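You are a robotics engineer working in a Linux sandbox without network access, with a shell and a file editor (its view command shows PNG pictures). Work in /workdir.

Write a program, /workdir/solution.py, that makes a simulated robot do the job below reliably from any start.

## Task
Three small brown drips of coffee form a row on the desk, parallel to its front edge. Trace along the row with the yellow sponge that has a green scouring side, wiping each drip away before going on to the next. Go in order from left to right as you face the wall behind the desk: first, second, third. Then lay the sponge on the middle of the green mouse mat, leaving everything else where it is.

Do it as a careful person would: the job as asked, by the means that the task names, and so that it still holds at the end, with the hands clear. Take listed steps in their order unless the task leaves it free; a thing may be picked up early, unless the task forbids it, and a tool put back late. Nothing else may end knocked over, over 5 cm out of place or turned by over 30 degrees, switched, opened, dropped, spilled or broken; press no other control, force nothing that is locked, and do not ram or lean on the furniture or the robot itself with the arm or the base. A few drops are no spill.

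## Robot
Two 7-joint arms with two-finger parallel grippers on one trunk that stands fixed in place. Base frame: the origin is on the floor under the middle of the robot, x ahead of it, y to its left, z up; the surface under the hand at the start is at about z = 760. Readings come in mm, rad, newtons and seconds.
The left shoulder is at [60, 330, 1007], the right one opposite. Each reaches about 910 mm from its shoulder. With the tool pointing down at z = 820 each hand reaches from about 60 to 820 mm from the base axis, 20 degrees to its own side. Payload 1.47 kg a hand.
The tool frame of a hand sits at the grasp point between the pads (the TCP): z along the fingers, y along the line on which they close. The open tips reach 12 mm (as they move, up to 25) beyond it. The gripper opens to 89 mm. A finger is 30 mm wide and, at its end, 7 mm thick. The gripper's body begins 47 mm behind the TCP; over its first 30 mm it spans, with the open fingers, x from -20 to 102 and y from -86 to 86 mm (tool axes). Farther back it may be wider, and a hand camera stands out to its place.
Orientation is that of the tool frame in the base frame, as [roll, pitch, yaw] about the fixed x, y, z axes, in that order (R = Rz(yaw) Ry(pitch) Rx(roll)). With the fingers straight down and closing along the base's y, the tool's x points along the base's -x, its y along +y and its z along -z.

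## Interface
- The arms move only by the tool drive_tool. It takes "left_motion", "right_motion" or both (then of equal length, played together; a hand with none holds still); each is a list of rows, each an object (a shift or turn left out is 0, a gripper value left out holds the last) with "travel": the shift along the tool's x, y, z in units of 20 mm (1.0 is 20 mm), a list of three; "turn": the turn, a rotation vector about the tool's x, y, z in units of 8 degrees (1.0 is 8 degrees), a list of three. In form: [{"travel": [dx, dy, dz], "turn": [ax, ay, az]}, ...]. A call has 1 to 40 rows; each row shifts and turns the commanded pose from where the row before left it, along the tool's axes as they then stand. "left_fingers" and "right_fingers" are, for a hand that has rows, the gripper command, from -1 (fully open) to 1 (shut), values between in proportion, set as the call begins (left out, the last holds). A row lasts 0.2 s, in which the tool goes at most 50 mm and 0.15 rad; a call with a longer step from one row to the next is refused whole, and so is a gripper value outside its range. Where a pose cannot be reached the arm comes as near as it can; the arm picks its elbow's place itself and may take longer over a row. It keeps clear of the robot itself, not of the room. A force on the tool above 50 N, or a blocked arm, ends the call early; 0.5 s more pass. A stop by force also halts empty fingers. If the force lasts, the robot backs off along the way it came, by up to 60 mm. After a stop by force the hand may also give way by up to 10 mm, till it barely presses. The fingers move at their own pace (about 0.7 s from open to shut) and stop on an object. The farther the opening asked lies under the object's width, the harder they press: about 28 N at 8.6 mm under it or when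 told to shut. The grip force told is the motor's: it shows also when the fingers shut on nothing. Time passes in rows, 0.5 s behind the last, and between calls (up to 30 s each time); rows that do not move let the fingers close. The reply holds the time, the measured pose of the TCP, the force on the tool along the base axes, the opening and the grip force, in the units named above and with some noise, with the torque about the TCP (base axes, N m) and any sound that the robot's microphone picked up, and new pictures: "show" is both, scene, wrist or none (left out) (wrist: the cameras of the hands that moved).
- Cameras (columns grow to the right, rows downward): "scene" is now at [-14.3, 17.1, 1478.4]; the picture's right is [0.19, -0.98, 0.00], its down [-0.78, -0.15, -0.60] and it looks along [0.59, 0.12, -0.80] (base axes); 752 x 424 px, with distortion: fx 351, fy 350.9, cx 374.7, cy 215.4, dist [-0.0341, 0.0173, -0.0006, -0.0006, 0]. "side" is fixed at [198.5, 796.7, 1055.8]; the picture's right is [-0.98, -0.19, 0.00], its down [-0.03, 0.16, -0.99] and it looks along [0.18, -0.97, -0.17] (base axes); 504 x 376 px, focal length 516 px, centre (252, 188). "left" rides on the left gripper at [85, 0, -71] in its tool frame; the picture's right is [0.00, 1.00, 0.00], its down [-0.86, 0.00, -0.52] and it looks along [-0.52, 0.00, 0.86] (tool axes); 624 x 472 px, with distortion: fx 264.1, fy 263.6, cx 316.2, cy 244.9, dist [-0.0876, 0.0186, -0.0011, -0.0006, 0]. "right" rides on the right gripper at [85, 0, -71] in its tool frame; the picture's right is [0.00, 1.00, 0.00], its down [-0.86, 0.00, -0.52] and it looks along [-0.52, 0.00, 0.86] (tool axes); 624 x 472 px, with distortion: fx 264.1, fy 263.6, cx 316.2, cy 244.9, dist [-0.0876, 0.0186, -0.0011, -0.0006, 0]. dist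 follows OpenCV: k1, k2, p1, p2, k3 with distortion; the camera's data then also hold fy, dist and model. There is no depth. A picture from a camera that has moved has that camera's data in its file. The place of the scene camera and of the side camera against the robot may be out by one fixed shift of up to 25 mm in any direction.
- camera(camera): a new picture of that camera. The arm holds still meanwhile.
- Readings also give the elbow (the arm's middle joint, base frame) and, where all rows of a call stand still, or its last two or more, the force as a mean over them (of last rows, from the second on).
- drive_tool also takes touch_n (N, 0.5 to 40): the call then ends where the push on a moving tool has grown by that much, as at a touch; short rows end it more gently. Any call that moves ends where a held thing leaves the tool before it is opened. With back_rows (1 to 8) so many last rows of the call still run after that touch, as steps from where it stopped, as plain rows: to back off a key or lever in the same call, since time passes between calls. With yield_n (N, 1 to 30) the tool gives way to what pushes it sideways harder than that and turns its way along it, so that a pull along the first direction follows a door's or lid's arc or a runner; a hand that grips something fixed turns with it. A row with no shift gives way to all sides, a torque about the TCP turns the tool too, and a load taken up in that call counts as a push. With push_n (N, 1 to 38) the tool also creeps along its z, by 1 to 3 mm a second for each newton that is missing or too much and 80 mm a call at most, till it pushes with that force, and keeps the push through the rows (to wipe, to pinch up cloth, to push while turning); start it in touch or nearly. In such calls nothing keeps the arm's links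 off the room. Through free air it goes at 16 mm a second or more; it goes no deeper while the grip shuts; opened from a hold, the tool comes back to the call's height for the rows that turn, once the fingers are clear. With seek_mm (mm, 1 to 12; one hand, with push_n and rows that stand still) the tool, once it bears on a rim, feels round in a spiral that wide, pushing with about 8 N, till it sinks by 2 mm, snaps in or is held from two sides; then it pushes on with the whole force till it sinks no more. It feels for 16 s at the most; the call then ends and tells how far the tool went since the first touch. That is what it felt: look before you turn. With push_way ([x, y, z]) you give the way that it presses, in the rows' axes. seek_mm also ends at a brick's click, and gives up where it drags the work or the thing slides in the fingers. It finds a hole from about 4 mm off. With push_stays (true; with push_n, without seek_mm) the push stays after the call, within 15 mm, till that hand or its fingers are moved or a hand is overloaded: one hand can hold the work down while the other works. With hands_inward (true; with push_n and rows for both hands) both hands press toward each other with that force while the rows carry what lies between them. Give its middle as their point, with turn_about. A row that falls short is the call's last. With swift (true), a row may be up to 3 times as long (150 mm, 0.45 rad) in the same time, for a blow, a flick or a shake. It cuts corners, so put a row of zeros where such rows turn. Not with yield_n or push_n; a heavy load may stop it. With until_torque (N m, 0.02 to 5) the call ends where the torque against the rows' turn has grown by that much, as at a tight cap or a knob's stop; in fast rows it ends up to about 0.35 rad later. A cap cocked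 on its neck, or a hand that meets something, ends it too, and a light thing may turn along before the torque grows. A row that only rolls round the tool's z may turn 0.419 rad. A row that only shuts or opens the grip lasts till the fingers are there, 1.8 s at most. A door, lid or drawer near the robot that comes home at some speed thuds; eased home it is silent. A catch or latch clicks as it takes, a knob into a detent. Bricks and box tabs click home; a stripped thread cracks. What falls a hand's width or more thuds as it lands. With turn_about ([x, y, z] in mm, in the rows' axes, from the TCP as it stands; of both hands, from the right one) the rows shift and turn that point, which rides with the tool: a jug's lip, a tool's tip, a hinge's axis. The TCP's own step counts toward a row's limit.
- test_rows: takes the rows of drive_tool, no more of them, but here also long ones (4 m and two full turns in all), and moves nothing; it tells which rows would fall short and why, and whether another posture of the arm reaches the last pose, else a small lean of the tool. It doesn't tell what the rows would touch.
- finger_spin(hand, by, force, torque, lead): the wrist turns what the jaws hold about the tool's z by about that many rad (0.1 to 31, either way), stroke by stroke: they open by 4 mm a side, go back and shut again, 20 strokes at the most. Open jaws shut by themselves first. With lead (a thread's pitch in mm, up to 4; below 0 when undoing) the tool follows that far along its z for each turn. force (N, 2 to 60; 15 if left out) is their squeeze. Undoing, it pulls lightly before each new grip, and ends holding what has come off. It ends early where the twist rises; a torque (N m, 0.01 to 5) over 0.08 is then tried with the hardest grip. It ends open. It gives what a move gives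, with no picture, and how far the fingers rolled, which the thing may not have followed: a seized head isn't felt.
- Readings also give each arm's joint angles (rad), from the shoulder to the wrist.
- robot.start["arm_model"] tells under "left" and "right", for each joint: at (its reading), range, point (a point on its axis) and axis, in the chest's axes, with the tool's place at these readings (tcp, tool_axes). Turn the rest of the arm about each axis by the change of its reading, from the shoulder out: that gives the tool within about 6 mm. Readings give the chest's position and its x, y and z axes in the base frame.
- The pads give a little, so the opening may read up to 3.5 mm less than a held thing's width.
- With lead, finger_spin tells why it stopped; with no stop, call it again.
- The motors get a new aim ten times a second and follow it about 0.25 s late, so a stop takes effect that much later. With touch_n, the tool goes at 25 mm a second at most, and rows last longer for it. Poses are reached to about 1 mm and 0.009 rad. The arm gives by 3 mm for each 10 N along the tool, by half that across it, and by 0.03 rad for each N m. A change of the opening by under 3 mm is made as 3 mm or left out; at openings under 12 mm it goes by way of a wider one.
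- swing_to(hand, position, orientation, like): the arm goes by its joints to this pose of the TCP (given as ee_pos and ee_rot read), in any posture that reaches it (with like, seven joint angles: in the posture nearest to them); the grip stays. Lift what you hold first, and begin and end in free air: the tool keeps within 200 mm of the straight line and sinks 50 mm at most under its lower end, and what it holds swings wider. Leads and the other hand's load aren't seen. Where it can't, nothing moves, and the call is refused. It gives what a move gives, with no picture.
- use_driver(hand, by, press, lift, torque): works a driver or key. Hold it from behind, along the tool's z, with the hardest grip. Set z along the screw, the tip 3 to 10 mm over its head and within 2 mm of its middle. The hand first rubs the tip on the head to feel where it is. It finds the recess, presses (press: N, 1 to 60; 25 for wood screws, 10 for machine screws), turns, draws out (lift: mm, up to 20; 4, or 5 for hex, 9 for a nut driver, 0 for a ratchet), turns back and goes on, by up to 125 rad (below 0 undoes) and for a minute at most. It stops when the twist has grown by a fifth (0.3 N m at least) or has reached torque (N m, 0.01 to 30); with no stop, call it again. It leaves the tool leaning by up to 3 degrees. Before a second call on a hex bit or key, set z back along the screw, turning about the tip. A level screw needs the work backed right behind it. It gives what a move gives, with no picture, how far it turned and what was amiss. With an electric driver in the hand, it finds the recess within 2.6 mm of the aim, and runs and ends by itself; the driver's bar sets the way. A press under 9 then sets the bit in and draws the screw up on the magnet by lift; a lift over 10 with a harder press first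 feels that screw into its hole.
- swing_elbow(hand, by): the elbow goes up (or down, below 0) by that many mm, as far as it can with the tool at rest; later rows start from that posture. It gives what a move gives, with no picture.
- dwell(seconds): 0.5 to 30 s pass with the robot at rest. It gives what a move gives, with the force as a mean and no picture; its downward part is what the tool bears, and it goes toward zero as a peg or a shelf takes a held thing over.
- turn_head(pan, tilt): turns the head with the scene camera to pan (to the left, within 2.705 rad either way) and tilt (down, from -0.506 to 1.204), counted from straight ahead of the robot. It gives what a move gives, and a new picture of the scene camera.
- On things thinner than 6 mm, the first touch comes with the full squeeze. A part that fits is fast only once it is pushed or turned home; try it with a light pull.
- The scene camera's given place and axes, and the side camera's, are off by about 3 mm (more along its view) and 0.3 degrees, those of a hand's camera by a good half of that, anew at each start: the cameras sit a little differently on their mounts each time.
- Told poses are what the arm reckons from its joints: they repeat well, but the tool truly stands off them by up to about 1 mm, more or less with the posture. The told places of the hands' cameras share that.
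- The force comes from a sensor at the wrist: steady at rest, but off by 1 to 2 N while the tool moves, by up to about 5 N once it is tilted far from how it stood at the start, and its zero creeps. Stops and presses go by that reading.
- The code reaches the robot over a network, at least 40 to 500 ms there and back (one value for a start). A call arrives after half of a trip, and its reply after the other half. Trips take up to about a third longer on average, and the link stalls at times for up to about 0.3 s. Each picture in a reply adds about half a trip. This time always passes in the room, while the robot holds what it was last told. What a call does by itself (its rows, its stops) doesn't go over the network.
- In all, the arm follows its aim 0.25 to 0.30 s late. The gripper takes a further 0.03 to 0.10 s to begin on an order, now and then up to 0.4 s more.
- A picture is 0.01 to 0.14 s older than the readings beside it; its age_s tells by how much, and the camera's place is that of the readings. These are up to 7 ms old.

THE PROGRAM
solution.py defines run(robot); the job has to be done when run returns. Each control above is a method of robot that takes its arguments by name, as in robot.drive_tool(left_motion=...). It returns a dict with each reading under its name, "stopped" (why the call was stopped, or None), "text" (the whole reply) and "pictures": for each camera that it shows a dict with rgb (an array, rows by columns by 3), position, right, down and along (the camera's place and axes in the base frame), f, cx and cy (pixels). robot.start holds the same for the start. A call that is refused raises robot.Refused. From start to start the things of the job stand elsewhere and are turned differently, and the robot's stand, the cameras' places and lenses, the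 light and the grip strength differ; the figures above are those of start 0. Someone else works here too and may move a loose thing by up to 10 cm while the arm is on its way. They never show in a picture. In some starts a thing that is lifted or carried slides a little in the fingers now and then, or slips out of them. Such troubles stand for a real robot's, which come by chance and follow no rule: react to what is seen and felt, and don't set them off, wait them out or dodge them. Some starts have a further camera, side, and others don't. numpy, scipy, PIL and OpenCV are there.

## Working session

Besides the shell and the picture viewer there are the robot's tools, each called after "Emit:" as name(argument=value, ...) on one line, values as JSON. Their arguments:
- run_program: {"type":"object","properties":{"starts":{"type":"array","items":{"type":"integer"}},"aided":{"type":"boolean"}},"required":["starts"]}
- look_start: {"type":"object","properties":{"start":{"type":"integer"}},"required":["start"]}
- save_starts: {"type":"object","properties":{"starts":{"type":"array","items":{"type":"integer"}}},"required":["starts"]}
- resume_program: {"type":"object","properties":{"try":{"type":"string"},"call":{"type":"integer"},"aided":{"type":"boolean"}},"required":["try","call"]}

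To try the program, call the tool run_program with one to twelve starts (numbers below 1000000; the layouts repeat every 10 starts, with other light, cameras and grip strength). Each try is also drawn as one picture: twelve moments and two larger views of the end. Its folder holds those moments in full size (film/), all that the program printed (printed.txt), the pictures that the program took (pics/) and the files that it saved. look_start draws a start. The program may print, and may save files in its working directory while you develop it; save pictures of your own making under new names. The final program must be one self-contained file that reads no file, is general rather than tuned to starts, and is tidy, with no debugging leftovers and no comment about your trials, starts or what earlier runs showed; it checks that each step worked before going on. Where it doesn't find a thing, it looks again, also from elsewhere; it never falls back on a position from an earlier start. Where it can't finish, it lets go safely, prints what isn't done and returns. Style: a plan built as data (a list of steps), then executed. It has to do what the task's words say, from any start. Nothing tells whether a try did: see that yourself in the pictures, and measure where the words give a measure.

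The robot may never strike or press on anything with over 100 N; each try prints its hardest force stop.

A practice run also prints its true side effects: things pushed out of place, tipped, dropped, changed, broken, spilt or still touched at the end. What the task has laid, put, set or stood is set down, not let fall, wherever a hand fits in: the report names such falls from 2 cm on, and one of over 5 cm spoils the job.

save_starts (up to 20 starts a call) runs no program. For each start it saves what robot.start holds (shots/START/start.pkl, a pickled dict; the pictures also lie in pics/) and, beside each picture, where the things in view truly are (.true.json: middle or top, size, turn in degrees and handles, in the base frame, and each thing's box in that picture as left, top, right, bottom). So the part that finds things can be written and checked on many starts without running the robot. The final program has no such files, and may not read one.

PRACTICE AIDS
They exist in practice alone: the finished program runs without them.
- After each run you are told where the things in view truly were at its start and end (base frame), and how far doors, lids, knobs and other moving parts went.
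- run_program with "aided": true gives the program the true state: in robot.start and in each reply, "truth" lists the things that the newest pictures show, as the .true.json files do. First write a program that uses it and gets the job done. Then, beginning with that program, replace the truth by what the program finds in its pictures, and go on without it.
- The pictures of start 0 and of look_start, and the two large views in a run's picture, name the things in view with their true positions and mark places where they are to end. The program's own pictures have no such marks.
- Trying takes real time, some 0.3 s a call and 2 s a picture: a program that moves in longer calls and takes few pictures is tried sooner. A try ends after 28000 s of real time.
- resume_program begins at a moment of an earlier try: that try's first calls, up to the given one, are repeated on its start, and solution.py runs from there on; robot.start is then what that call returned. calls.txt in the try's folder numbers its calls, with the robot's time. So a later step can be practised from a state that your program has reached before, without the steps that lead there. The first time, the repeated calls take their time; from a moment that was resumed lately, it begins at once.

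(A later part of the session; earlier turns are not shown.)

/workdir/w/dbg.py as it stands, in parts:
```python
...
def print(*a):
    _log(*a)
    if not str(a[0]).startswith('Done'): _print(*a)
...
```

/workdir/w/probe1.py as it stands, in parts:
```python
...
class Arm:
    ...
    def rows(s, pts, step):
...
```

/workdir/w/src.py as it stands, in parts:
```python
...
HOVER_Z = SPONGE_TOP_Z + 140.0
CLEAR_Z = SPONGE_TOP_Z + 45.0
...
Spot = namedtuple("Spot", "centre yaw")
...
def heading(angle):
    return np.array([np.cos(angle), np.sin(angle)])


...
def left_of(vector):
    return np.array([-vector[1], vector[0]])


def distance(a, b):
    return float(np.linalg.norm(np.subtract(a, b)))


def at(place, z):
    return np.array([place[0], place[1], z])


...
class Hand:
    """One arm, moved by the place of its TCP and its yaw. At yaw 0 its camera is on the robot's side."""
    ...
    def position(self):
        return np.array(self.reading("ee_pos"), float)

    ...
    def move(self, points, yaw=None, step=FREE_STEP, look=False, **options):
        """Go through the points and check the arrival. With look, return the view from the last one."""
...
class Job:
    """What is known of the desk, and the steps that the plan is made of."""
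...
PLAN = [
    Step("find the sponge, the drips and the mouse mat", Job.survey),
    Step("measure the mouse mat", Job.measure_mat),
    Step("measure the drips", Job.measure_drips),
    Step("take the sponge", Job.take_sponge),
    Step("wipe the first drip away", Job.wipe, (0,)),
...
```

View /workdir/w/ends.png

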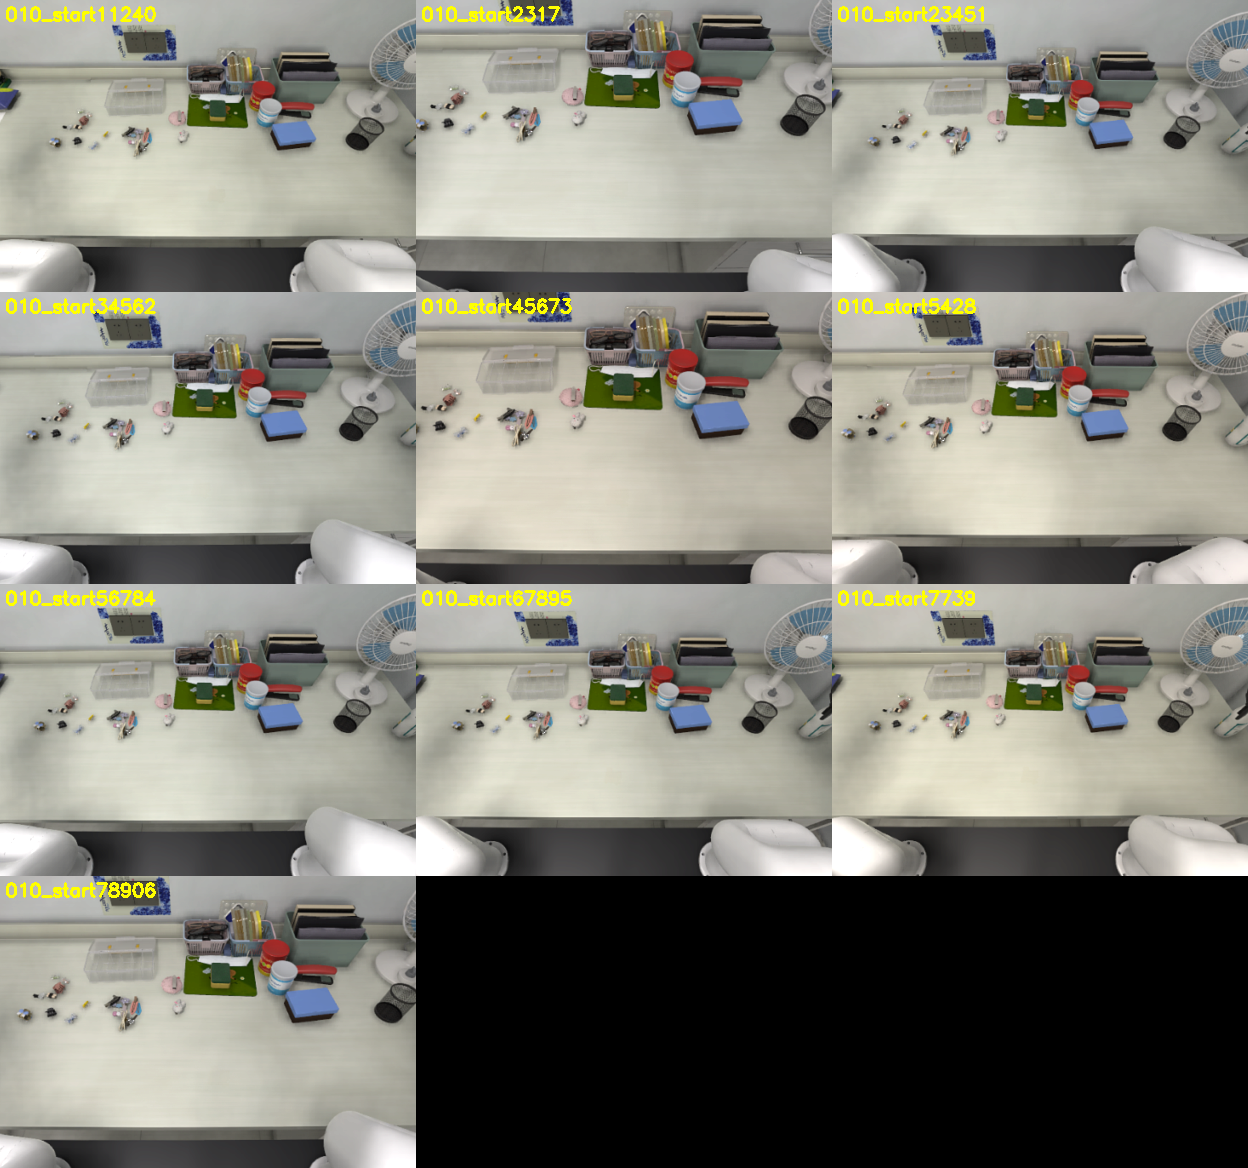

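```bash
cd /workdir && cat > w/fault.py <<'E'

# ---- development fault injection (not part of the final program)
_LAY = {0:(333,-250),1:(310,-265),2:(424,-174),3:(282,-280),4:(424,-119),5:(394,-189),6:(291,-344),7:(407,-192),8:(390,-91),9:(236,-51)}
_F = {'todo': set(), 'n': 0}
_survey = Job.survey
def _sv(self):
    _survey(self)
    tr = [t for t in self.link.robot.start.get('truth', []) if t.get('name') == 'sponge']
    c = (tr[0].get('middle') or tr[0].get('centre'))[:2] if tr else self.sponge.centre
    k = min(_LAY, key=lambda k: distance(_LAY[k], c))
    _F['todo'] = set(FAULTS.get(k, ())); _F['job'] = self
    print('layout', k, 'faults', _F['todo'])
    if _hit('survey'): self.sponge.centre = self.sponge.centre + [30, -95]
def _hit(name):
    if name in _F['todo']:
        _F['todo'].discard(name); print('FAULT', name); return True
_drive = Hand.drive
def _dr(self, rows, look=False, **o):
    import sys
    names = []; f = sys._getframe()
    while f: names.append((f.f_code.co_name, f.f_locals.get('index'))); f = f.f_back
    fn = [n for n, _ in names]; idx = dict(names).get('wipe')
    cut = None
    if len(rows) > 8 and self.holding:
        if 'carry' in fn and idx == 0 and _hit('drop_row'): cut = int(len(rows) * 0.7)
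        elif 'carry' in fn and 'lay_sponge' in fn and _hit('drop_mat'): cut = int(len(rows) * 0.6)
        elif 'carry' in fn and 'lay_sponge' in fn and _hit('drop_edge'): cut = len(rows) - 2
        elif 'stroke' in fn and idx == 1 and _hit('drop_wipe'): cut = int(len(rows) * 0.6)
    if cut:
        _drive(self, rows[:cut], False, **o)
        _drive(self, [{}] * 4, **{f'{self.side}_fingers': -0.7})
        if 'push_n' not in o: _drive(self, [{}] * 4, **{f'{self.side}_fingers': 0.01})
        return 'stopped: (faked) the held thing left the tool'
    return _drive(self, rows, look, **o)
Hand.drive = _dr
_fs = find_sponge
def find_sponge(view):
    s = _fs(view); job = _F.get('job')
    if job is None: return s
    z = job.hand.position[2]
    if _F.pop('ghost', None) is not None: return Spot(job.hand.position[:2], job.hand.yaw)
    if s is None: return s
    u = heading(s.yaw); v = left_of(u)
    if abs(z - HOVER_Z) < 15 and _hit('hover'): s.centre = s.centre + 20 * u; 
    elif abs(z - CLEAR_Z) < 15 and _hit('onto'): _F['force'] = s.centre + 35 * v * np.sign(-v[1] + v[0] * .1)
    elif abs(z - CLEAR_Z) < 15 and _hit('miss'): _F['force'] = s.centre + np.array([0, -100.]); _F['ghost2'] = 1
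    elif abs(z - CLEAR_Z) < 15 and _hit('beside'): _F['force'] = s.centre + np.array([0, -100.])
    elif abs(z - CLEAR_Z) < 15 and _hit('slide'): _F['force'] = s.centre + 17 * u; _F['ghost2'] = 1; _F['dz'] = 7
    elif abs(z - CLEAR_Z) < 15 and _hit('bigslide'): _F['force'] = s.centre + 30 * u; _F['ghost2'] = 1; _F['dz'] = 0
    return s
_move = Hand.move
def _mv(self, points, *a, **k):
    if 'force' in _F:
        p = at(_F.pop('force'), points[-1][2] + _F.pop('dz', 0))
        _move(self, [at(p, self.position[2])]); points = [p]
        if _F.pop('ghost2', None): _F['ghost'] = 1
    return _move(self, points, *a, **k)
Hand.move = _mv
_md = Job.measure_drips
def _md2(self):
    _md(self)
    if _hit('row_off'):
        for d in self.row.drips: d.outline += np.float32([-24, 0]); d.centre = d.centre + [-24, 0]
_pd = Hand.press_down
def _pd2(self, force):
    if self.position[0] > 600 and _hit('lay_off'): self.move([self.position + [-20, 30, 0]])
    return _pd(self, force)
Hand.press_down = _pd2
PLAN[0] = PLAN[0]._replace(action=_sv); PLAN[2] = PLAN[2]._replace(action=_md2)
E
cat > w/f1.py <<'E'
FAULTS = {0: ('drop_row', 'drop_mat'), 1: ('survey', 'onto', 'beside', 'miss'), 2: ('slide',), 3: ('drop_wipe', 'lay_off'), 5: ('row_off', 'bigslide'), 7: ('drop_edge', 'lay_off'), 8: ('drop_row', 'drop_mat', 'onto')}
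E
head -c 600 shots/0/pics/000_scene.true.json; cat w/src.py w/dbg.py w/fault.py w/f1.py > solution.py && python -c "import solution"
```

```text
{"time_s": 0.0, "things": [{"name": "sponge", "centre": [333.0, -250.0, 776.0], "corners": [[372.0, -213.0, 789.0], [314.0, -200.0, 763.0], [294.0, -287.0, 763.0], [352.0, -300.0, 777.0]], "top_z": 792.0, "box": [506, 282, 561, 330]}, {"name": "green mouse mat", "top": [695.0, -110.0, 762.0], "size": [200.0, 120.0], "yaw": -90.0}, {"name": "silver bow hair clip", "centre": [521.0, 183.0, 767.0], "size": [50.0, 30.0, 11.0], "yaw": -33.0, "tilt": 3, "foot_top_z": [761.0, 773.0], "box": [345, 203, 361, 214]}, {"name": "cream spotted bow hair clip", "centre": [513.0, 208.0, 772.0], "size": [75.0, 
```

Emit:
run_program(starts=[0,1,2,3,5,7,8], aided=true)

```text
start 0: the program ran to its end; ended at 113 s after 55 calls; force stops 0; side effects: none; picture: runs/011_start0/film.png
truly, at the start (base frame, mm): sponge middle [333.0, -250.0, 776.0]; green mouse mat top [695.0, -110.0, 762.0], turned -90.0 degrees; silver bow hair clip middle [521.0, 183.0, 767.0], turned -33.0 degrees; cream spotted bow hair clip middle [513.0, 208.0, 772.0], turned -2.0 degrees; cream spotted bow hair clip jaw middle [510.0, 203.0, 767.0], turned to -0.0 degrees (shut 0.0, open 24.0); silver bow hair clip jaw middle [518.0, 184.0, 761.0], turned to -0.0 degrees (shut 0.0, open 24.0); pink flat hair clip jaw middle [582.0, 181.0, 772.0], turned to -0.0 degrees (shut 0.0, open 26.0); pink flat hair clip middle [575.0, 182.0, 766.0], turned 171.0 degrees; pink bear hair clip middle [541.0, 232.0, 768.0], turned -89.0 degrees; long pale pink hair clip middle [562.0, 212.0, 766.0], turned 1.0 degrees; blue flat hair clip jaw middle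 [581.0, 173.0, 765.0], turned to -0.0 degrees (shut 0.0, open 26.0); blue flat hair clip middle [573.0, 171.0, 761.0], turned -167.0 degrees; lilac flower hair clip middle [591.0, 211.0, 773.0], turned 12.0 degrees; long pale pink hair clip jaw middle [561.0, 212.0, 761.0], turned to -0.0 degrees (shut 0.0, open 24.0); white plush rabbit middle [565.0, 38.0, 777.0]; lilac flower hair clip jaw middle [590.0, 211.0, 767.0], turned to -0.0 degrees (shut 0.0, open 24.0)
truly, at the end (base frame, mm): sponge middle [405.0, 122.0, 776.0]; green mouse mat top [695.0, -110.0, 762.0], turned -90.0 degrees; silver bow hair clip middle [521.0, 183.0, 767.0], turned -33.0 degrees; cream spotted bow hair clip middle [513.0, 208.0, 772.0], turned -2.0 degrees; cream spotted bow hair clip jaw middle [510.0, 203.0, 767.0], turned to -0.0 degrees (shut 0.0, open 24.0); silver bow hair clip jaw middle [518.0, 184.0, 761.0], turned to -0.0 degrees (shut 0.0, open 24.0); white plush rabbit middle [565.0, 38.0, 777.0]; pink bear hair clip middle [541.0, 232.0, 768.0], turned -89.0 degrees; white plush rabbit hair clip middle [566.0, 37.0, 765.0], turned -22.0 degrees; long pale pink hair clip middle [562.0, 212.0, 766.0], turned 1.0 degrees; blue flat hair clip middle [573.0, 171.0, 761.0], turned -167.0 degrees; pink flat hair clip middle [575.0, 182.0, 766.0], turned 171.0 degrees; pink flat hair clip jaw middle [582.0, 181.0, 772.0], turned to -0.0 degrees (shut 0.0, open 26.0); blue flat hair clip jaw middle [581.0, 173.0, 765.0], turned to -0.0 degrees (shut 0.0, open 26.0); long pale pink hair clip jaw middle [561.0, 212.0, 761.0], turned to -0.0 degrees (shut 0.0, open 24.0); white plush rabbit hair clip jaw middle [566.0, 37.0, 761.0], turned to -0.0 degrees (shut 0.0, open 24.0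)
truly, parts that move: cream spotted bow hair clip jaw turns from 0 (shut) to 24 (open) degrees: -0 at the start, -0 to -0 on the way, -0 at the end; silver bow hair clip jaw turns from 0 (shut) to 24 (open) degrees: -0 at the start, -0 to -0 on the way, -0 at the end; pink flat hair clip jaw turns from 0 (shut) to 26 (open) degrees: -0 at the start, -0 to -0 on the way, -0 at the end; blue flat hair clip jaw turns from 0 (shut) to 26 (open) degrees: -0 at the start, -0 to -0 on the way, -0 at the end; long pale pink hair clip jaw turns from 0 (shut) to 24 (open) degrees: -0 at the start, -0 to -0 on the way, -0 at the end; lilac flower hair clip jaw turns from 0 (shut) to 24 (open) degrees: -0 at the start, -0 to -0 on the way, -0 at the end; blue butterfly claw hair clip jaw turns from 0 (shut) to 52 (open) degrees: -0 at the start, -0 to -0 on the way, -0 at the end; black claw hair clip jaw turns from 0 (shut) to 52 (open) degrees: -0 at the start, -0 to -0 on the way, -0 at the end
layout 0 faults {'drop_mat', 'drop_row'}
FAULT drop_row
Trouble at 'wipe the first drip away': the right hand was stopped: (faked) the held thing left the tool
Trouble at 'wipe the first drip away': the right hand fell short of [328. 267. 819.]
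Trouble at 'wipe the first drip away': the right hand fell short of [404. 121. 932.]
Trouble at 'wipe the first drip away': the right hand fell short of [328. 267. 819.]
Trouble at 'wipe the first drip away': the right hand fell short of [405. 119. 932.]
Trouble at 'wipe the first drip away': the right hand fell short of [328. 267. 819.]
The hands could not be moved clear: the right hand fell short of [403. 121. 932.]
Not done: wipe the first drip away; wipe the second drip away; wipe the third drip away; lay the sponge on the middle of the mouse mat; move the hands clear

start 1: the program ran to its end; ended at 151 s after 59 calls; force stops 0; side effects: none; picture: runs/011_start1/film.png
truly, at the start (base frame, mm): sponge middle [310.0, -265.0, 776.0]; green mouse mat top [695.0, -60.0, 762.0], turned -90.0 degrees; cotton bud tub lid middle [658.0, -250.0, 845.0], turned -155.0 degrees; blue gift box lid middle [560.0, -328.0, 804.0], turned -82.0 degrees; cotton bud tub middle [658.0, -250.0, 804.0], turned -155.0 degrees; brown gift box middle [560.0, -328.0, 785.0], turned -82.0 degrees; red sweet tin lid middle [758.0, -240.0, 849.0], turned -145.0 degrees; stapler arm middle [705.0, -377.0, 801.0], turned to -0.0 degrees (shut 0.0, open 9.0); red sweet tin middle [758.0, -240.0, 806.0], turned -145.0 degrees; stapler middle [705.0, -378.0, 776.0], turned 80.0 degrees; grey padded pouch middle [791.0, -422.0, 826.0]; cream spotted bow hair clip middle [513.0, 258.0, 772.0], turned -2.0 degrees; silver bow hair clip middle [521.0, 233.0, 767.0], turned -33.0 degrees; cream spotted bow hair clip jaw middle [510.0, 253.0, 767.0], turned to -0.0 degrees (shut 0.0, open 24.0); pink plastic card middle [820.0, -197.0, 805.0], turned -90.0 degrees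; black padded pouch middle [828.0, -422.0, 834.0]
truly, at the end (base frame, mm): sponge middle [705.0, -54.0, 778.0]; green mouse mat top [695.0, -60.0, 762.0], turned -90.0 degrees; pen pot middle [550.0, -590.0, 809.0], turned -90.0 degrees; blue butterfly claw hair clip jaw middle [536.0, 572.0, 781.0], turned to -0.0 degrees (shut 0.0, open 52.0); blue butterfly claw hair clip middle [536.0, 572.0, 767.0], turned -115.0 degrees; black claw hair clip jaw middle [548.0, 494.0, 774.0], turned to -0.0 degrees (shut 0.0, open 52.0); spray bottle middle [520.0, -810.0, 895.0], turned 110.0 degrees; black claw hair clip middle [546.0, 494.0, 765.0], turned -70.0 degrees; blue bow hair clip middle [524.0, 423.0, 767.0], turned -32.0 degrees; blue gift box lid middle [560.0, -328.0, 804.0], turned -82.0 degrees; clear shell hair clip middle [621.0, 556.0, 767.0], turned -98.0 degrees; beige bow hair clip middle [620.0, 514.0, 768.0], turned -104.0 degrees; yellow bow hair clip jaw middle [583.0, 391.0, 770.0], turned to -0.0 degrees (shut 0.0, open 24.0); yellow bow hair clip middle [583.0, 392.0, 764.0], turned -24.0 degrees; desk fan vanes middle [717.0, -720.0, 1025.0], turned to 0.0 degrees (shut 0.0, open 180.0); brown gift box middle [560.0, -328.0, 785.0], turned -82.0 degrees
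truly, parts that move: stapler arm turns from 0 (shut) to 9 (open) degrees: -0 at the start, -0 to -0 on the way, -0 at the end; cream spotted bow hair clip jaw turns from 0 (shut) to 24 (open) degrees: -0 at the start, -0 to -0 on the way, -0 at the end; pink flat hair clip jaw turns from 0 (shut) to 26 (open) degrees: -0 at the start, -0 to -0 on the way, -0 at the end; blue flat hair clip jaw turns from 0 (shut) to 26 (open) degrees: -0 at the start, -0 to -0 on the way, -0 at the end; long pale pink hair clip jaw turns from 0 (shut) to 24 (open) degrees: -0 at the start, -0 to -0 on the way, -0 at the end; white plush rabbit hair clip jaw turns from 0 (shut) to 24 (open) degrees: -0 at the start, -0 to -0 on the way, -0 at the end; blue butterfly claw hair clip jaw turns from 0 (shut) to 52 (open) degrees: -0 at the start, -0 to -0 on the way, -0 at the end; black claw hair clip jaw turns from 0 (shut) to 52 (open) degrees: -0 at the start, -0 to -0 on the way, -0 at the end
layout 1 faults {'miss', 'survey', 'beside', 'onto'}
FAULT survey
FAULT onto
Trouble at 'take the sponge': the right hand was stopped in row 6 (right hand): the force on the tool changed by as much as was asked; the commanded pose now lies on the row's line, as far along as the tool got
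FAULT miss
Trouble at 'take the sponge': the fingers did not get hold of the sponge
FAULT beside

start 2: the program ran to its end; ended at 120 s after 49 calls; force stops 0; side effects: none; picture: runs/011_start2/film.png
truly, at the start (base frame, mm): sponge middle [424.0, -174.0, 776.0]; green mouse mat top [695.0, -60.0, 762.0], turned -90.0 degrees; silver bow hair clip middle [521.0, 233.0, 767.0], turned -33.0 degrees; cream spotted bow hair clip middle [513.0, 258.0, 772.0], turned -2.0 degrees; cream spotted bow hair clip jaw middle [510.0, 253.0, 767.0], turned to -0.0 degrees (shut 0.0, open 24.0); silver bow hair clip jaw middle [518.0, 234.0, 761.0], turned to -0.0 degrees (shut 0.0, open 24.0); white plush rabbit middle [565.0, 88.0, 777.0]; pink bear hair clip middle [541.0, 282.0, 768.0], turned -89.0 degrees; pink flat hair clip jaw middle [582.0, 231.0, 772.0], turned to -0.0 degrees (shut 0.0, open 26.0); long pale pink hair clip middle [562.0, 262.0, 766.0], turned 1.0 degrees; pink flat hair clip middle [575.0, 232.0, 766.0], turned 171.0 degrees; blue flat hair clip middle [573.0, 221.0, 761.0], turned -167.0 degrees; blue flat hair clip jaw middle [581.0, 223.0, 765.0], turned to -0.0 degrees (shut 0.0, open 26.0); pink bear hair clip jaw middle [542.0, 281.0, 761.0], turned to -0.0 degrees (shut 0.0, open 24.0); white plush rabbit hair clip middle [566.0, 87.0, 765.0], turned -22.0 degrees; long pale pink hair clip jaw middle [561.0, 262.0, 761.0], turned to -0.0 degrees (shut 0.0, open 24.0)
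truly, at the end (base frame, mm): sponge middle [702.0, -53.0, 778.0]; green mouse mat top [695.0, -60.0, 762.0], turned -90.0 degrees; pen pot middle [550.0, -590.0, 809.0], turned -90.0 degrees; blue butterfly claw hair clip jaw middle [536.0, 572.0, 781.0], turned to -0.0 degrees (shut 0.0, open 52.0); blue butterfly claw hair clip middle [536.0, 572.0, 767.0], turned -115.0 degrees; black claw hair clip jaw middle [548.0, 494.0, 774.0], turned to -0.0 degrees (shut 0.0, open 52.0); spray bottle middle [520.0, -810.0, 895.0], turned 110.0 degrees; black claw hair clip middle [546.0, 494.0, 765.0], turned -70.0 degrees; blue bow hair clip middle [524.0, 423.0, 767.0], turned -32.0 degrees; blue gift box lid middle [560.0, -328.0, 804.0], turned -82.0 degrees; clear shell hair clip middle [621.0, 556.0, 767.0], turned -98.0 degrees; beige bow hair clip middle [620.0, 514.0, 768.0], turned -104.0 degrees; yellow bow hair clip jaw middle [583.0, 391.0, 770.0], turned to -0.0 degrees (shut 0.0, open 24.0); yellow bow hair clip middle [583.0, 392.0, 764.0], turned -24.0 degrees; brown gift box middle [560.0, -328.0, 785.0], turned -82.0 degrees; desk fan vanes middle [717.0, -720.0, 1025.0], turned to 0.0 degrees (shut 0.0, open 180.0)
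truly, parts that move: cream spotted bow hair clip jaw turns from 0 (shut) to 24 (open) degrees: -0 at the start, -0 to -0 on the way, -0 at the end; silver bow hair clip jaw turns from 0 (shut) to 24 (open) degrees: -0 at the start, -0 to -0 on the way, -0 at the end; pink flat hair clip jaw turns from 0 (shut) to 26 (open) degrees: -0 at the start, -0 to -0 on the way, -0 at the end; blue flat hair clip jaw turns from 0 (shut) to 26 (open) degrees: -0 at the start, -0 to -0 on the way, -0 at the end; pink bear hair clip jaw turns from 0 (shut) to 24 (open) degrees: -0 at the start, -0 to -0 on the way, -0 at the end; long pale pink hair clip jaw turns from 0 (shut) to 24 (open) degrees: -0 at the start, -0 to -0 on the way, -0 at the end; blue butterfly claw hair clip jaw turns from 0 (shut) to 52 (open) degrees: -0 at the start, -0 to -0 on the way, -0 at the end; black claw hair clip jaw turns from 0 (shut) to 52 (open) degrees: -0 at the start, -0 to -0 on the way, -0 at the end
layout 2 faults {'slide'}
FAULT slide
Trouble at 'lay the sponge on the middle of the mouse mat': the sponge lies 16 mm from the middle of the mat

start 3: the program ran to its end; ended at 147 s after 64 calls; force stops 0; side effects: none; picture: runs/011_start3/film.png
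truly, at the start (base frame, mm): sponge middle [282.0, -280.0, 776.0]; green mouse mat top [695.0, -60.0, 762.0], turned -90.0 degrees; silver bow hair clip middle [521.0, 233.0, 767.0], turned -33.0 degrees; cream spotted bow hair clip middle [513.0, 258.0, 772.0], turned -2.0 degrees; cream spotted bow hair clip jaw middle [510.0, 253.0, 767.0], turned to -0.0 degrees (shut 0.0, open 24.0); silver bow hair clip jaw middle [518.0, 234.0, 761.0], turned to -0.0 degrees (shut 0.0, open 24.0); white plush rabbit middle [565.0, 88.0, 777.0]; pink bear hair clip middle [541.0, 282.0, 768.0], turned -89.0 degrees; pink flat hair clip jaw middle [582.0, 231.0, 772.0], turned to -0.0 degrees (shut 0.0, open 26.0); pink flat hair clip middle [575.0, 232.0, 766.0], turned 171.0 degrees; white plush rabbit hair clip middle [566.0, 87.0, 765.0], turned -22.0 degrees; long pale pink hair clip middle [562.0, 262.0, 766.0], turned 1.0 degrees; blue flat hair clip middle [573.0, 221.0, 761.0], turned -167.0 degrees; blue flat hair clip jaw middle [581.0, 223.0, 765.0], turned to -0.0 degrees (shut 0.0, open 26.0); long pale pink hair clip jaw middle [561.0, 262.0, 761.0], turned to -0.0 degrees (shut 0.0, open 24.0); lilac flower hair clip middle [591.0, 261.0, 773.0], turned 12.0 degrees
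truly, at the end (base frame, mm): sponge middle [703.0, -52.0, 778.0]; green mouse mat top [695.0, -60.0, 762.0], turned -90.0 degrees; pen pot middle [550.0, -590.0, 809.0], turned -90.0 degrees; blue butterfly claw hair clip jaw middle [536.0, 572.0, 781.0], turned to -0.0 degrees (shut 0.0, open 52.0); blue butterfly claw hair clip middle [536.0, 572.0, 767.0], turned -115.0 degrees; black claw hair clip jaw middle [548.0, 494.0, 774.0], turned to -0.0 degrees (shut 0.0, open 52.0); spray bottle middle [520.0, -810.0, 895.0], turned 110.0 degrees; black claw hair clip middle [546.0, 494.0, 765.0], turned -70.0 degrees; blue bow hair clip middle [524.0, 423.0, 767.0], turned -32.0 degrees; blue gift box lid middle [560.0, -328.0, 804.0], turned -82.0 degrees; clear shell hair clip middle [621.0, 556.0, 767.0], turned -98.0 degrees; beige bow hair clip middle [620.0, 514.0, 768.0], turned -104.0 degrees; yellow bow hair clip jaw middle [583.0, 391.0, 770.0], turned to -0.0 degrees (shut 0.0, open 24.0); yellow bow hair clip middle [583.0, 392.0, 764.0], turned -24.0 degrees; desk fan vanes middle [717.0, -720.0, 1025.0], turned to 0.0 degrees (shut 0.0, open 180.0); brown gift box middle [560.0, -328.0, 785.0], turned -82.0 degrees
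truly, parts that move: cream spotted bow hair clip jaw turns from 0 (shut) to 24 (open) degrees: -0 at the start, -0 to -0 on the way, -0 at the end; silver bow hair clip jaw turns from 0 (shut) to 24 (open) degrees: -0 at the start, -0 to -0 on the way, -0 at the end; pink flat hair clip jaw turns from 0 (shut) to 26 (open) degrees: -0 at the start, -0 to -0 on the way, -0 at the end; blue flat hair clip jaw turns from 0 (shut) to 26 (open) degrees: -0 at the start, -0 to -0 on the way, -0 at the end; long pale pink hair clip jaw turns from 0 (shut) to 24 (open) degrees: -0 at the start, -0 to -0 on the way, -0 at the end; blue butterfly claw hair clip jaw turns from 0 (shut) to 52 (open) degrees: -0 at the start, -0 to -0 on the way, -0 at the end; black claw hair clip jaw turns from 0 (shut) to 52 (open) degrees: -0 at the start, -0 to -0 on the way, -0 at the end; yellow bow hair clip jaw turns from 0 (shut) to 24 (open) degrees: -0 at the start, -0 to -0 on the way, -0 at the end
layout 3 faults {'lay_off', 'drop_wipe'}
FAULT drop_wipe
Trouble at 'wipe the second drip away': the right hand was stopped: (faked) the held thing left the tool
FAULT lay_off
Trouble at 'lay the sponge on the middle of the mouse mat': the sponge lies 36 mm from the middle of the mat

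start 5: the program ran to its end; ended at 109 s after 47 calls; force stops 0; side effects: none; picture: runs/011_start5/film.png
truly, at the start (base frame, mm): sponge middle [394.0, -189.0, 776.0]; green mouse mat top [695.0, -60.0, 762.0], turned -90.0 degrees; cream spotted bow hair clip middle [513.0, 258.0, 772.0], turned -2.0 degrees; cream spotted bow hair clip jaw middle [510.0, 254.0, 767.0], turned to -0.0 degrees (shut 0.0, open 24.0); silver bow hair clip middle [521.0, 233.0, 767.0], turned -33.0 degrees; pink bear hair clip middle [541.0, 282.0, 768.0], turned -89.0 degrees; silver bow hair clip jaw middle [518.0, 234.0, 761.0], turned to -0.0 degrees (shut 0.0, open 24.0); long pale pink hair clip middle [562.0, 262.0, 766.0], turned 1.0 degrees; black flat hair clip jaw middle [584.0, 306.0, 776.0], turned to -0.0 degrees (shut 0.0, open 26.0); long pale pink hair clip jaw middle [561.0, 262.0, 761.0], turned to -0.0 degrees (shut 0.0, open 24.0); blue star hair clip middle [577.0, 289.0, 767.0], turned -99.0 degrees; lilac flower hair clip middle [591.0, 261.0, 773.0], turned 12.0 degrees; pink flat hair clip jaw middle [582.0, 231.0, 772.0], turned to -0.0 degrees (shut 0.0, open 26.0); pink flat hair clip middle [575.0, 232.0, 766.0], turned 171.0 degrees; black flat hair clip middle [590.0, 302.0, 771.0], turned -38.0 degrees; blue star hair clip jaw middle [576.0, 289.0, 761.0], turned to -0.0 degrees (shut 0.0, open 24.0)
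truly, at the end (base frame, mm): sponge middle [705.0, -52.0, 778.0]; green mouse mat top [695.0, -60.0, 762.0], turned -90.0 degrees; pen pot middle [550.0, -590.0, 809.0], turned -90.0 degrees; blue butterfly claw hair clip jaw middle [535.0, 572.0, 781.0], turned to -0.0 degrees (shut 0.0, open 52.0); blue butterfly claw hair clip middle [535.0, 572.0, 767.0], turned -115.0 degrees; black claw hair clip jaw middle [548.0, 494.0, 774.0], turned to -0.0 degrees (shut 0.0, open 52.0); black claw hair clip middle [546.0, 494.0, 765.0], turned -70.0 degrees; spray bottle middle [520.0, -810.0, 895.0], turned 110.0 degrees; blue bow hair clip middle [524.0, 424.0, 767.0], turned -32.0 degrees; blue gift box lid middle [560.0, -328.0, 804.0], turned -82.0 degrees; clear shell hair clip middle [621.0, 556.0, 767.0], turned -98.0 degrees; beige bow hair clip middle [620.0, 514.0, 768.0], turned -104.0 degrees; yellow bow hair clip jaw middle [583.0, 391.0, 770.0], turned to -0.0 degrees (shut 0.0, open 24.0); yellow bow hair clip middle [583.0, 392.0, 764.0], turned -24.0 degrees; desk fan vanes middle [717.0, -719.0, 1025.0], turned to 0.0 degrees (shut 0.0, open 180.0)
truly, parts that move: cream spotted bow hair clip jaw turns from 0 (shut) to 24 (open) degrees: -0 at the start, -0 to -0 on the way, -0 at the end; silver bow hair clip jaw turns from 0 (shut) to 24 (open) degrees: -0 at the start, -0 to -0 on the way, -0 at the end; black flat hair clip jaw turns from 0 (shut) to 26 (open) degrees: -0 at the start, -0 to -0 on the way, -0 at the end; long pale pink hair clip jaw turns from 0 (shut) to 24 (open) degrees: -0 at the start, -0 to -0 on the way, -0 at the end; pink flat hair clip jaw turns from 0 (shut) to 26 (open) degrees: -0 at the start, -0 to -0 on the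 way, -0 at the end; blue star hair clip jaw turns from 0 (shut) to 24 (open) degrees: -0 at the start, -0 to -0 on the way, -0 at the end; blue butterfly claw hair clip jaw turns from 0 (shut) to 52 (open) degrees: -0 at the start, -0 to -0 on the way, -0 at the end; spray bottle trigger turns from 0 (shut) to 20 (open) degrees: -0 at the start, -0 to -0 on the way, -0 at the end
layout 5 faults {'row_off', 'bigslide'}
FAULT row_off
FAULT bigslide
Trouble at 'wipe the first drip away': the sponge has shifted too far in the fingers

start 7: the program ran to its end; ended at 153 s after 63 calls; force stops 0; side effects: none; picture: runs/011_start7/film.png
truly, at the start (base frame, mm): sponge middle [407.0, -192.0, 776.0]; green mouse mat top [745.0, -60.0, 762.0], turned -90.0 degrees; cream spotted bow hair clip middle [563.0, 258.0, 772.0], turned -2.0 degrees; cream spotted bow hair clip jaw middle [560.0, 253.0, 767.0], turned to -0.0 degrees (shut 0.0, open 24.0); silver bow hair clip middle [571.0, 233.0, 767.0], turned -33.0 degrees; silver bow hair clip jaw middle [568.0, 234.0, 761.0], turned to -0.0 degrees (shut 0.0, open 24.0); pink bear hair clip middle [591.0, 282.0, 768.0], turned -89.0 degrees; long pale pink hair clip middle [612.0, 262.0, 766.0], turned 1.0 degrees; long pale pink hair clip jaw middle [611.0, 262.0, 761.0], turned to -0.0 degrees (shut 0.0, open 24.0); black flat hair clip jaw middle [634.0, 306.0, 776.0], turned to -0.0 degrees (shut 0.0, open 26.0); blue star hair clip middle [627.0, 289.0, 767.0], turned -99.0 degrees; pink flat hair clip jaw middle [632.0, 231.0, 772.0], turned to -0.0 degrees (shut 0.0, open 26.0); pink flat hair clip middle [625.0, 232.0, 766.0], turned 171.0 degrees; lilac flower hair clip middle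 [641.0, 261.0, 773.0], turned 12.0 degrees; blue star hair clip jaw middle [626.0, 289.0, 761.0], turned to -0.0 degrees (shut 0.0, open 24.0); black flat hair clip middle [640.0, 302.0, 771.0], turned -38.0 degrees
truly, at the end (base frame, mm): sponge middle [747.0, -56.0, 778.0]; green mouse mat top [745.0, -60.0, 762.0], turned -90.0 degrees; blue butterfly claw hair clip jaw middle [586.0, 572.0, 781.0], turned to -0.0 degrees (shut 0.0, open 52.0); pen pot middle [600.0, -590.0, 809.0], turned -90.0 degrees; spray bottle trigger middle [582.0, -845.0, 985.0], turned to -0.0 degrees (shut 0.0, open 20.0); blue butterfly claw hair clip middle [586.0, 572.0, 767.0], turned -115.0 degrees; black claw hair clip jaw middle [598.0, 494.0, 774.0], turned to -0.0 degrees (shut 0.0, open 52.0); spray bottle middle [570.0, -810.0, 895.0], turned 110.0 degrees; blue bow hair clip middle [574.0, 423.0, 767.0], turned -32.0 degrees; black claw hair clip middle [596.0, 494.0, 765.0], turned -70.0 degrees; blue bow hair clip jaw middle [575.0, 425.0, 761.0], turned to -0.0 degrees (shut 0.0, open 24.0)
truly, parts that move: cream spotted bow hair clip jaw turns from 0 (shut) to 24 (open) degrees: -0 at the start, -0 to -0 on the way, -0 at the end; silver bow hair clip jaw turns from 0 (shut) to 24 (open) degrees: -0 at the start, -0 to -0 on the way, -0 at the end; long pale pink hair clip jaw turns from 0 (shut) to 24 (open) degrees: -0 at the start, -0 to -0 on the way, -0 at the end; black flat hair clip jaw turns from 0 (shut) to 26 (open) degrees: -0 at the start, -0 to -0 on the way, -0 at the end; pink flat hair clip jaw turns from 0 (shut) to 26 (open) degrees: -0 at the start, -0 to -0 on the way, -0 at the end; blue star hair clip jaw turns from 0 (shut) to 24 (open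) degrees: -0 at the start, -0 to -0 on the way, -0 at the end; blue butterfly claw hair clip jaw turns from 0 (shut) to 52 (open) degrees: -0 at the start, -0 to -0 on the way, -0 at the end; black claw hair clip jaw turns from 0 (shut) to 52 (open) degrees: -0 at the start, -0 to -0 on the way, -0 at the end
layout 7 faults {'lay_off', 'drop_edge'}
FAULT drop_edge
Trouble at 'lay the sponge on the middle of the mouse mat': the right hand was stopped: (faked) the held thing left the tool
FAULT lay_off
Trouble at 'lay the sponge on the middle of the mouse mat': the sponge lies 37 mm from the middle of the mat

start 8: the program ran to its end; ended at 140 s after 64 calls; force stops 0; side effects: none; picture: runs/011_start8/film.png
truly, at the start (base frame, mm): sponge middle [390.0, -91.0, 776.0]; green mouse mat top [695.0, -10.0, 762.0], turned -90.0 degrees; cotton bud tub lid middle [658.0, -200.0, 845.0], turned -155.0 degrees; blue gift box lid middle [560.0, -278.0, 804.0], turned -82.0 degrees; cream spotted bow hair clip middle [513.0, 308.0, 772.0], turned -2.0 degrees; brown gift box middle [560.0, -278.0, 785.0], turned -82.0 degrees; cotton bud tub middle [658.0, -200.0, 804.0], turned -155.0 degrees; cream spotted bow hair clip jaw middle [510.0, 303.0, 767.0], turned to -0.0 degrees (shut 0.0, open 24.0); silver bow hair clip middle [521.0, 283.0, 767.0], turned -33.0 degrees; silver bow hair clip jaw middle [518.0, 284.0, 761.0], turned to -0.0 degrees (shut 0.0, open 24.0); pink bear hair clip middle [541.0, 332.0, 768.0], turned -89.0 degrees; long pale pink hair clip middle [562.0, 312.0, 766.0], turned 1.0 degrees; pink flat hair clip jaw middle [582.0, 281.0, 772.0], turned to -0.0 degrees (shut 0.0, open 26.0); long pale pink hair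 clip jaw middle [561.0, 312.0, 761.0], turned to -0.0 degrees (shut 0.0, open 24.0); black flat hair clip jaw middle [584.0, 356.0, 776.0], turned to -0.0 degrees (shut 0.0, open 26.0); lilac flower hair clip middle [591.0, 311.0, 773.0], turned 12.0 degrees
truly, at the end (base frame, mm): sponge middle [702.0, -6.0, 778.0]; green mouse mat top [695.0, -10.0, 762.0], turned -90.0 degrees; spray bottle middle [520.0, -760.0, 895.0], turned 110.0 degrees; pen pot middle [550.0, -540.0, 809.0], turned -90.0 degrees; blue butterfly claw hair clip jaw middle [536.0, 622.0, 781.0], turned to -0.0 degrees (shut 0.0, open 52.0); blue bow hair clip middle [524.0, 473.0, 767.0], turned -32.0 degrees; black claw hair clip jaw middle [548.0, 544.0, 774.0], turned to -0.0 degrees (shut 0.0, open 52.0); blue butterfly claw hair clip middle [536.0, 622.0, 767.0], turned -115.0 degrees; black claw hair clip middle [546.0, 544.0, 765.0], turned -70.0 degrees; yellow bow hair clip middle [583.0, 442.0, 764.0], turned -24.0 degrees; desk fan vanes middle [717.0, -670.0, 1025.0], turned to 0.0 degrees (shut 0.0, open 180.0); beige bow hair clip middle [620.0, 564.0, 768.0], turned -104.0 degrees; clear shell hair clip middle [621.0, 606.0, 767.0], turned -98.0 degrees; cream spotted bow hair clip middle [513.0, 308.0, 772.0], turned -2.0 degrees; pink bear hair clip middle [541.0, 332.0, 768.0], turned -89.0 degrees; cream spotted bow hair clip jaw middle [510.0, 303.0, 767.0], turned to -0.0 degrees (shut 0.0, open 24.0)
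truly, parts that move: cream spotted bow hair clip jaw turns from 0 (shut) to 24 (open) degrees: -0 at the start, -0 to -0 on the way, -0 at the end; silver bow hair clip jaw turns from 0 (shut) to 24 (open) degrees: -0 at the start, -0 to -0 on the way, -0 at the end; pink flat hair clip jaw turns from 0 (shut) to 26 (open) degrees: -0 at the start, -0 to -0 on the way, -0 at the end; long pale pink hair clip jaw turns from 0 (shut) to 24 (open) degrees: -0 at the start, -0 to -0 on the way, -0 at the end; black flat hair clip jaw turns from 0 (shut) to 26 (open) degrees: -0 at the start, -0 to -0 on the way, -0 at the end; blue flat hair clip jaw turns from 0 (shut) to 26 (open) degrees: -0 at the start, -0 to -0 on the way, -0 at the end; blue butterfly claw hair clip jaw turns from 0 (shut) to 52 (open) degrees: -0 at the start, -0 to -0 on the way, -0 at the end; black claw hair clip jaw turns from 0 (shut) to 52 (open) degrees: -0 at the start, -0 to -0 on the way, -0 at the end
layout 8 faults {'drop_row', 'onto', 'drop_mat'}
FAULT onto
Trouble at 'take the sponge': the left hand was stopped in row 6 (left hand): the force on the tool changed by as much as was asked; the commanded pose now lies on the row's line, as far along as the tool got
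FAULT drop_row
Trouble at 'wipe the first drip away': the left hand was stopped: (faked) the held thing left the tool
FAULT drop_mat
Trouble at 'lay the sponge on the middle of the mouse mat': the left hand was stopped: (faked) the held thing left the tool
```

```bash
cd /workdir && sed -n 18,75p runs/011_start0/log.txt | cut -c1-230
```

```text
      find_sponge [ 333.5 -247.6] yaw 76.8 93x63
  [26.1] drive r n=6 {'show': 'wrist', 'touch_n': 4.0} p=[334.3, -247.1, 791.7] r=[3.138, 0.0, 1.346] F=[0.0, -0.3, -0.1] w=88.8 g=0.1 j4,7=2.838,-0.463 
      find_sponge [ 333.6 -245.9] yaw 76.6 94x62
  [28.2] drive r n=4 {'right_fingers': 0.01} p=[335.4, -247.4, 793.3] r=[-3.14, 0.0, 1.347] F=[-0.3, 0.4, 4.5] w=46.1 g=7.8 j4,7=2.833,-0.471 
Done: take the sponge
  [29.6] drive r n=3 {} p=[334.0, -247.8, 817.8] r=[-3.14, -0.002, 1.346] F=[0.1, -0.2, -0.1] w=45.6 g=6.4 j4,7=2.82,-0.468 
FAULT drop_row
  [35.4] drive r n=25 {} p=[402.9, 46.0, 818.6] r=[-3.135, -0.002, 3.136] F=[0.2, -0.1, 0.3] w=45.6 g=6.7 j4,7=1.997,-1.688 
  [37.4] drive r n=4 {'right_fingers': -0.7} p=[402.7, 45.8, 818.9] r=[-3.137, 0.0, 3.137] F=[0.1, -0.4, -0.2] w=75.6 g=0.1 j4,7=2.0,-1.688 
  [39.4] drive r n=4 {'right_fingers': 0.01} p=[402.7, 45.8, 818.9] r=[-3.137, 0.0, 3.137] F=[-0.2, -0.1, -0.2] w=43.7 g=0.0 j4,7=2.0,-1.688 
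Trouble at 'wipe the first drip away': the right hand was stopped: (faked) the held thing left the tool
  [41.4] drive r n=4 {'right_fingers': -0.44} p=[402.7, 45.8, 818.9] r=[-3.137, 0.0, 3.137] F=[0.0, -0.2, 0.1] w=63.6 g=0.1 j4,7=2.0,-1.688 
  [43.4] drive r n=4 {'right_fingers': -1.0} p=[402.7, 45.8, 818.9] r=[-3.137, 0.0, 3.137] F=[0.1, -0.2, 0.1] w=88.3 g=0.1 j4,7=2.0,-1.688 
  [44.5] drive r n=2 {} p=[402.9, 45.7, 836.6] r=[3.138, 0.0, 3.137] F=[0.0, -0.1, 0.0] w=88.3 g=0.0 j4,7=2.0,-1.703 
  [46.3] drive r n=5 {} p=[402.3, 46.0, 932.1] r=[-3.138, 0.003, 3.136] F=[-0.1, -0.1, -0.1] w=88.3 g=0.1 j4,7=1.899,-1.785 
  [47.5] drive r n=2 {'show': 'wrist'} p=[403.5, 46.0, 932.3] r=[-3.14, 0.003, 3.136] F=[-0.1, 0.1, 0.1] w=88.3 g=0.0 j4,7=1.895,-1.787 
      find_sponge [410.5  46.4] yaw -0.2 92x63
  [49.3] drive r n=4 {'show': 'wrist'} p=[409.4, 47.2, 836.1] r=[3.14, -0.001, -3.138] F=[0.0, 0.0, -0.1] w=88.3 g=0.0 j4,7=1.976,-1.724 
      find_sponge [409.9  46.6] yaw -0.4 93x62
  [52.2] drive r n=6 {'show': 'wrist', 'touch_n': 4.0} p=[410.1, 45.9, 792.5] r=[3.14, -0.004, 3.136] F=[0.3, 0.0, 0.0] w=88.3 g=0.1 j4,7=1.99,-1.677 
      find_sponge [408.9  46.8] yaw -0.4 95x62
  [54.4] drive r n=4 {'right_fingers': 0.01} p=[410.4, 46.6, 795.2] r=[3.135, 0.0, 3.136] F=[-0.3, -0.2, 3.8] w=46.1 g=8.2 j4,7=1.99,-1.679 
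  [55.6] drive r n=2 {} p=[409.4, 46.2, 816.4] r=[-3.14, 0.0, 3.137] F=[-0.3, -0.2, -0.1] w=45.6 g=6.4 j4,7=1.984,-1.702 
  [57.4] drive r n=12 {} p=[403.1, 119.9, 819.0] r=[-3.138, -0.004, 3.138] F=[0.0, -0.4, -0.2] w=45.6 g=6.1 j4,7=1.714,-1.52  right hand out of reach, approached as far as the arm can: row 5 (row 5: joint 1 at its end (1 is at the
Trouble at 'wipe the first drip away': the right hand fell short of [328. 267. 819.]
  [59.7] drive r n=9 {'touch_n': 2.0} p=[403.8, 120.5, 798.8] r=[3.137, -0.002, 3.14] F=[0.5, 0.1, 0.9] w=45.6 g=6.7 j4,7=1.728,-1.517 stopped in row 8 (right hand): the force on the tool changed by as much as was asked; the comma
  [61.5] drive r n=5 {'push_n': 3.0} p=[404.0, 120.4, 797.3] r=[3.137, -0.002, 3.14] F=[0.2, -0.2, 2.1] w=46.1 g=7.7 j4,7=1.728,-1.517 
  [63.3] drive r n=4 {'right_fingers': -0.44} p=[404.0, 120.4, 796.3] r=[3.137, -0.002, 3.14] F=[0.1, -0.3, 0.0] w=64.1 g=1.0 j4,7=1.728,-1.517 
  [65.3] drive r n=4 {'right_fingers': -1.0} p=[404.0, 120.4, 796.3] r=[3.137, -0.002, 3.14] F=[0.0, -0.1, 0.0] w=88.8 g=0.1 j4,7=1.728,-1.517 
  [66.6] drive r n=3 {} p=[404.0, 120.7, 837.8] r=[-3.138, -0.002, 3.14] F=[0.0, 0.0, -0.1] w=88.8 g=0.1 j4,7=1.7,-1.531 
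  [68.4] drive r n=5 {} p=[404.7, 119.9, 921.0] r=[3.136, 0.009, 3.131] F=[0.1, -0.2, -0.1] w=88.8 g=0.0 j4,7=1.642,-1.616  right hand out of reach, approached as far as the arm can: row 4 (row 4: joint 1 at its end (1 is at the s
Trouble at 'wipe the first drip away': the right hand fell short of [404. 121. 932.]
  [69.4] drive r n=2 {} p=[406.1, 118.8, 926.3] r=[3.136, -0.002, 3.122] F=[0.0, -0.3, 0.2] w=88.8 g=0.0 j4,7=1.627,-1.609  right hand out of reach, approached as far as the arm can: row 1 (row 1: joint 1 at its end (1 is at the s
  [70.4] drive r n=2 {'show': 'wrist'} p=[405.9, 118.9, 929.6] r=[3.136, 0.009, 3.131] F=[0.1, -0.3, -0.3] w=88.8 g=0.2 j4,7=1.628,-1.614  right hand out of reach, approached as far as the arm can: row 1 (row 1: joint 1 at its end
      find_sponge [405.2 119.6] yaw -0.5 92x63
  [72.1] drive r n=4 {'show': 'wrist'} p=[404.3, 118.8, 836.2] r=[-3.14, -0.002, 3.133] F=[0.3, -0.2, -0.1] w=88.8 g=0.1 j4,7=1.714,-1.545 
      find_sponge [404.1 119.9] yaw -0.4 94x63
  [75.0] drive r n=6 {'show': 'wrist', 'touch_n': 4.0} p=[404.4, 120.1, 792.7] r=[-3.14, -0.004, 3.131] F=[0.1, -0.4, -0.1] w=88.8 g=0.2 j4,7=1.723,-1.51 
      find_sponge [402.4 120.2] yaw -0.3 94x62
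  [77.2] drive r n=4 {'right_fingers': 0.01} p=[404.9, 120.5, 795.1] r=[3.138, 0.0, 3.132] F=[-0.2, -0.3, 3.7] w=46.8 g=7.7 j4,7=1.726,-1.508 
  [78.4] drive r n=2 {} p=[404.9, 120.7, 817.0] r=[-3.14, -0.005, 3.133] F=[0.2, -0.1, -0.3] w=46.3 g=6.3 j4,7=1.707,-1.518 
  [79.4] drive r n=8 {} p=[404.8, 120.6, 816.6] r=[-3.138, -0.005, 3.133] F=[0.1, -0.2, -0.3] w=46.3 g=6.2 j4,7=1.707,-1.518  right hand out of reach, approached as far as the arm can: row 1 (row 1: joint 1 at its end (1 is at the
Trouble at 'wipe the first drip away': the right hand fell short of [328. 267. 819.]
  [81.5] drive r n=8 {'touch_n': 2.0} p=[404.6, 120.5, 799.0] r=[-3.138, 0.003, 3.133] F=[0.3, 0.0, 0.3] w=46.3 g=6.7 j4,7=1.721,-1.508 stopped in row 7 (right hand): the force on the tool changed by as much as was asked; the comm
  [83.3] drive r n=5 {'push_n': 3.0} p=[404.6, 120.8, 796.6] r=[-3.138, 0.003, 3.133] F=[0.0, -0.2, 2.3] w=46.8 g=7.0 j4,7=1.721,-1.508 
  [85.1] drive r n=4 {'right_fingers': -0.44} p=[404.5, 120.5, 796.3] r=[-3.138, 0.003, 3.133] F=[-0.1, -0.2, -0.2] w=64.1 g=0.4 j4,7=1.723,-1.508 
  [86.9] drive r n=4 {'right_fingers': -1.0} p=[404.5, 120.5, 796.3] r=[-3.138, 0.003, 3.133] F=[0.0, -0.3, 0.1] w=88.8 g=0.0 j4,7=1.723,-1.508 
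  [88.3] drive r n=3 {} p=[404.6, 119.4, 837.0] r=[3.136, 0.003, 3.133] F=[-0.1, -0.4, -0.2] w=88.8 g=0.0 j4,7=1.714,-1.518 
  [89.7] drive r n=5 {} p=[406.4, 118.9, 897.2] r=[-3.14, -0.005, 3.131] F=[0.2, 0.0, 0.1] w=88.8 g=0.0 j4,7=1.653,-1.59  right hand out of reach, approached as far as the arm can: row 3 (row 3: joint 1 at its end (1 is at the sho
Trouble at 'wipe the first drip away': the right hand fell short of [405. 119. 932.]
  [91.2] drive r n=3 {} p=[407.7, 118.8, 931.6] r=[3.14, 0.007, 3.122] F=[0.1, -0.1, -0.2] w=88.8 g=0.1 j4,7=1.611,-1.588 
  [92.2] drive r n=2 {'show': 'wrist'} p=[407.6, 118.8, 931.6] r=[3.14, 0.007, 3.122] F=[0.1, -0.1, -0.4] w=88.8 g=0.1 j4,7=1.611,-1.588  right hand out of reach, approached as far as the arm can: row 1 (row 1: joint 1 at its end 
      find_sponge [405.3 119.5] yaw -0.7 92x63
  [94.0] drive r n=4 {'show': 'wrist'} p=[404.9, 119.3, 837.7] r=[3.136, -0.006, 3.131] F=[0.1, -0.2, -0.1] w=88.8 g=0.1 j4,7=1.717,-1.553 
      find_sponge [404.4 119.5] yaw -0.9 94x63
  [97.0] drive r n=6 {'show': 'wrist', 'touch_n': 4.0} p=[404.5, 119.6, 792.2] r=[3.14, 0.003, 3.131] F=[-0.1, -0.3, -0.1] w=88.8 g=0.0 j4,7=1.733,-1.508 
      find_sponge [402.8 120. ] yaw -0.8 94x62
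  [99.2] drive r n=4 {'right_fingers': 0.01} p=[404.5, 120.4, 794.8] r=[3.136, 0.005, 3.131] F=[-0.2, -0.5, 4.2] w=46.8 g=7.8 j4,7=1.733,-1.508 
```

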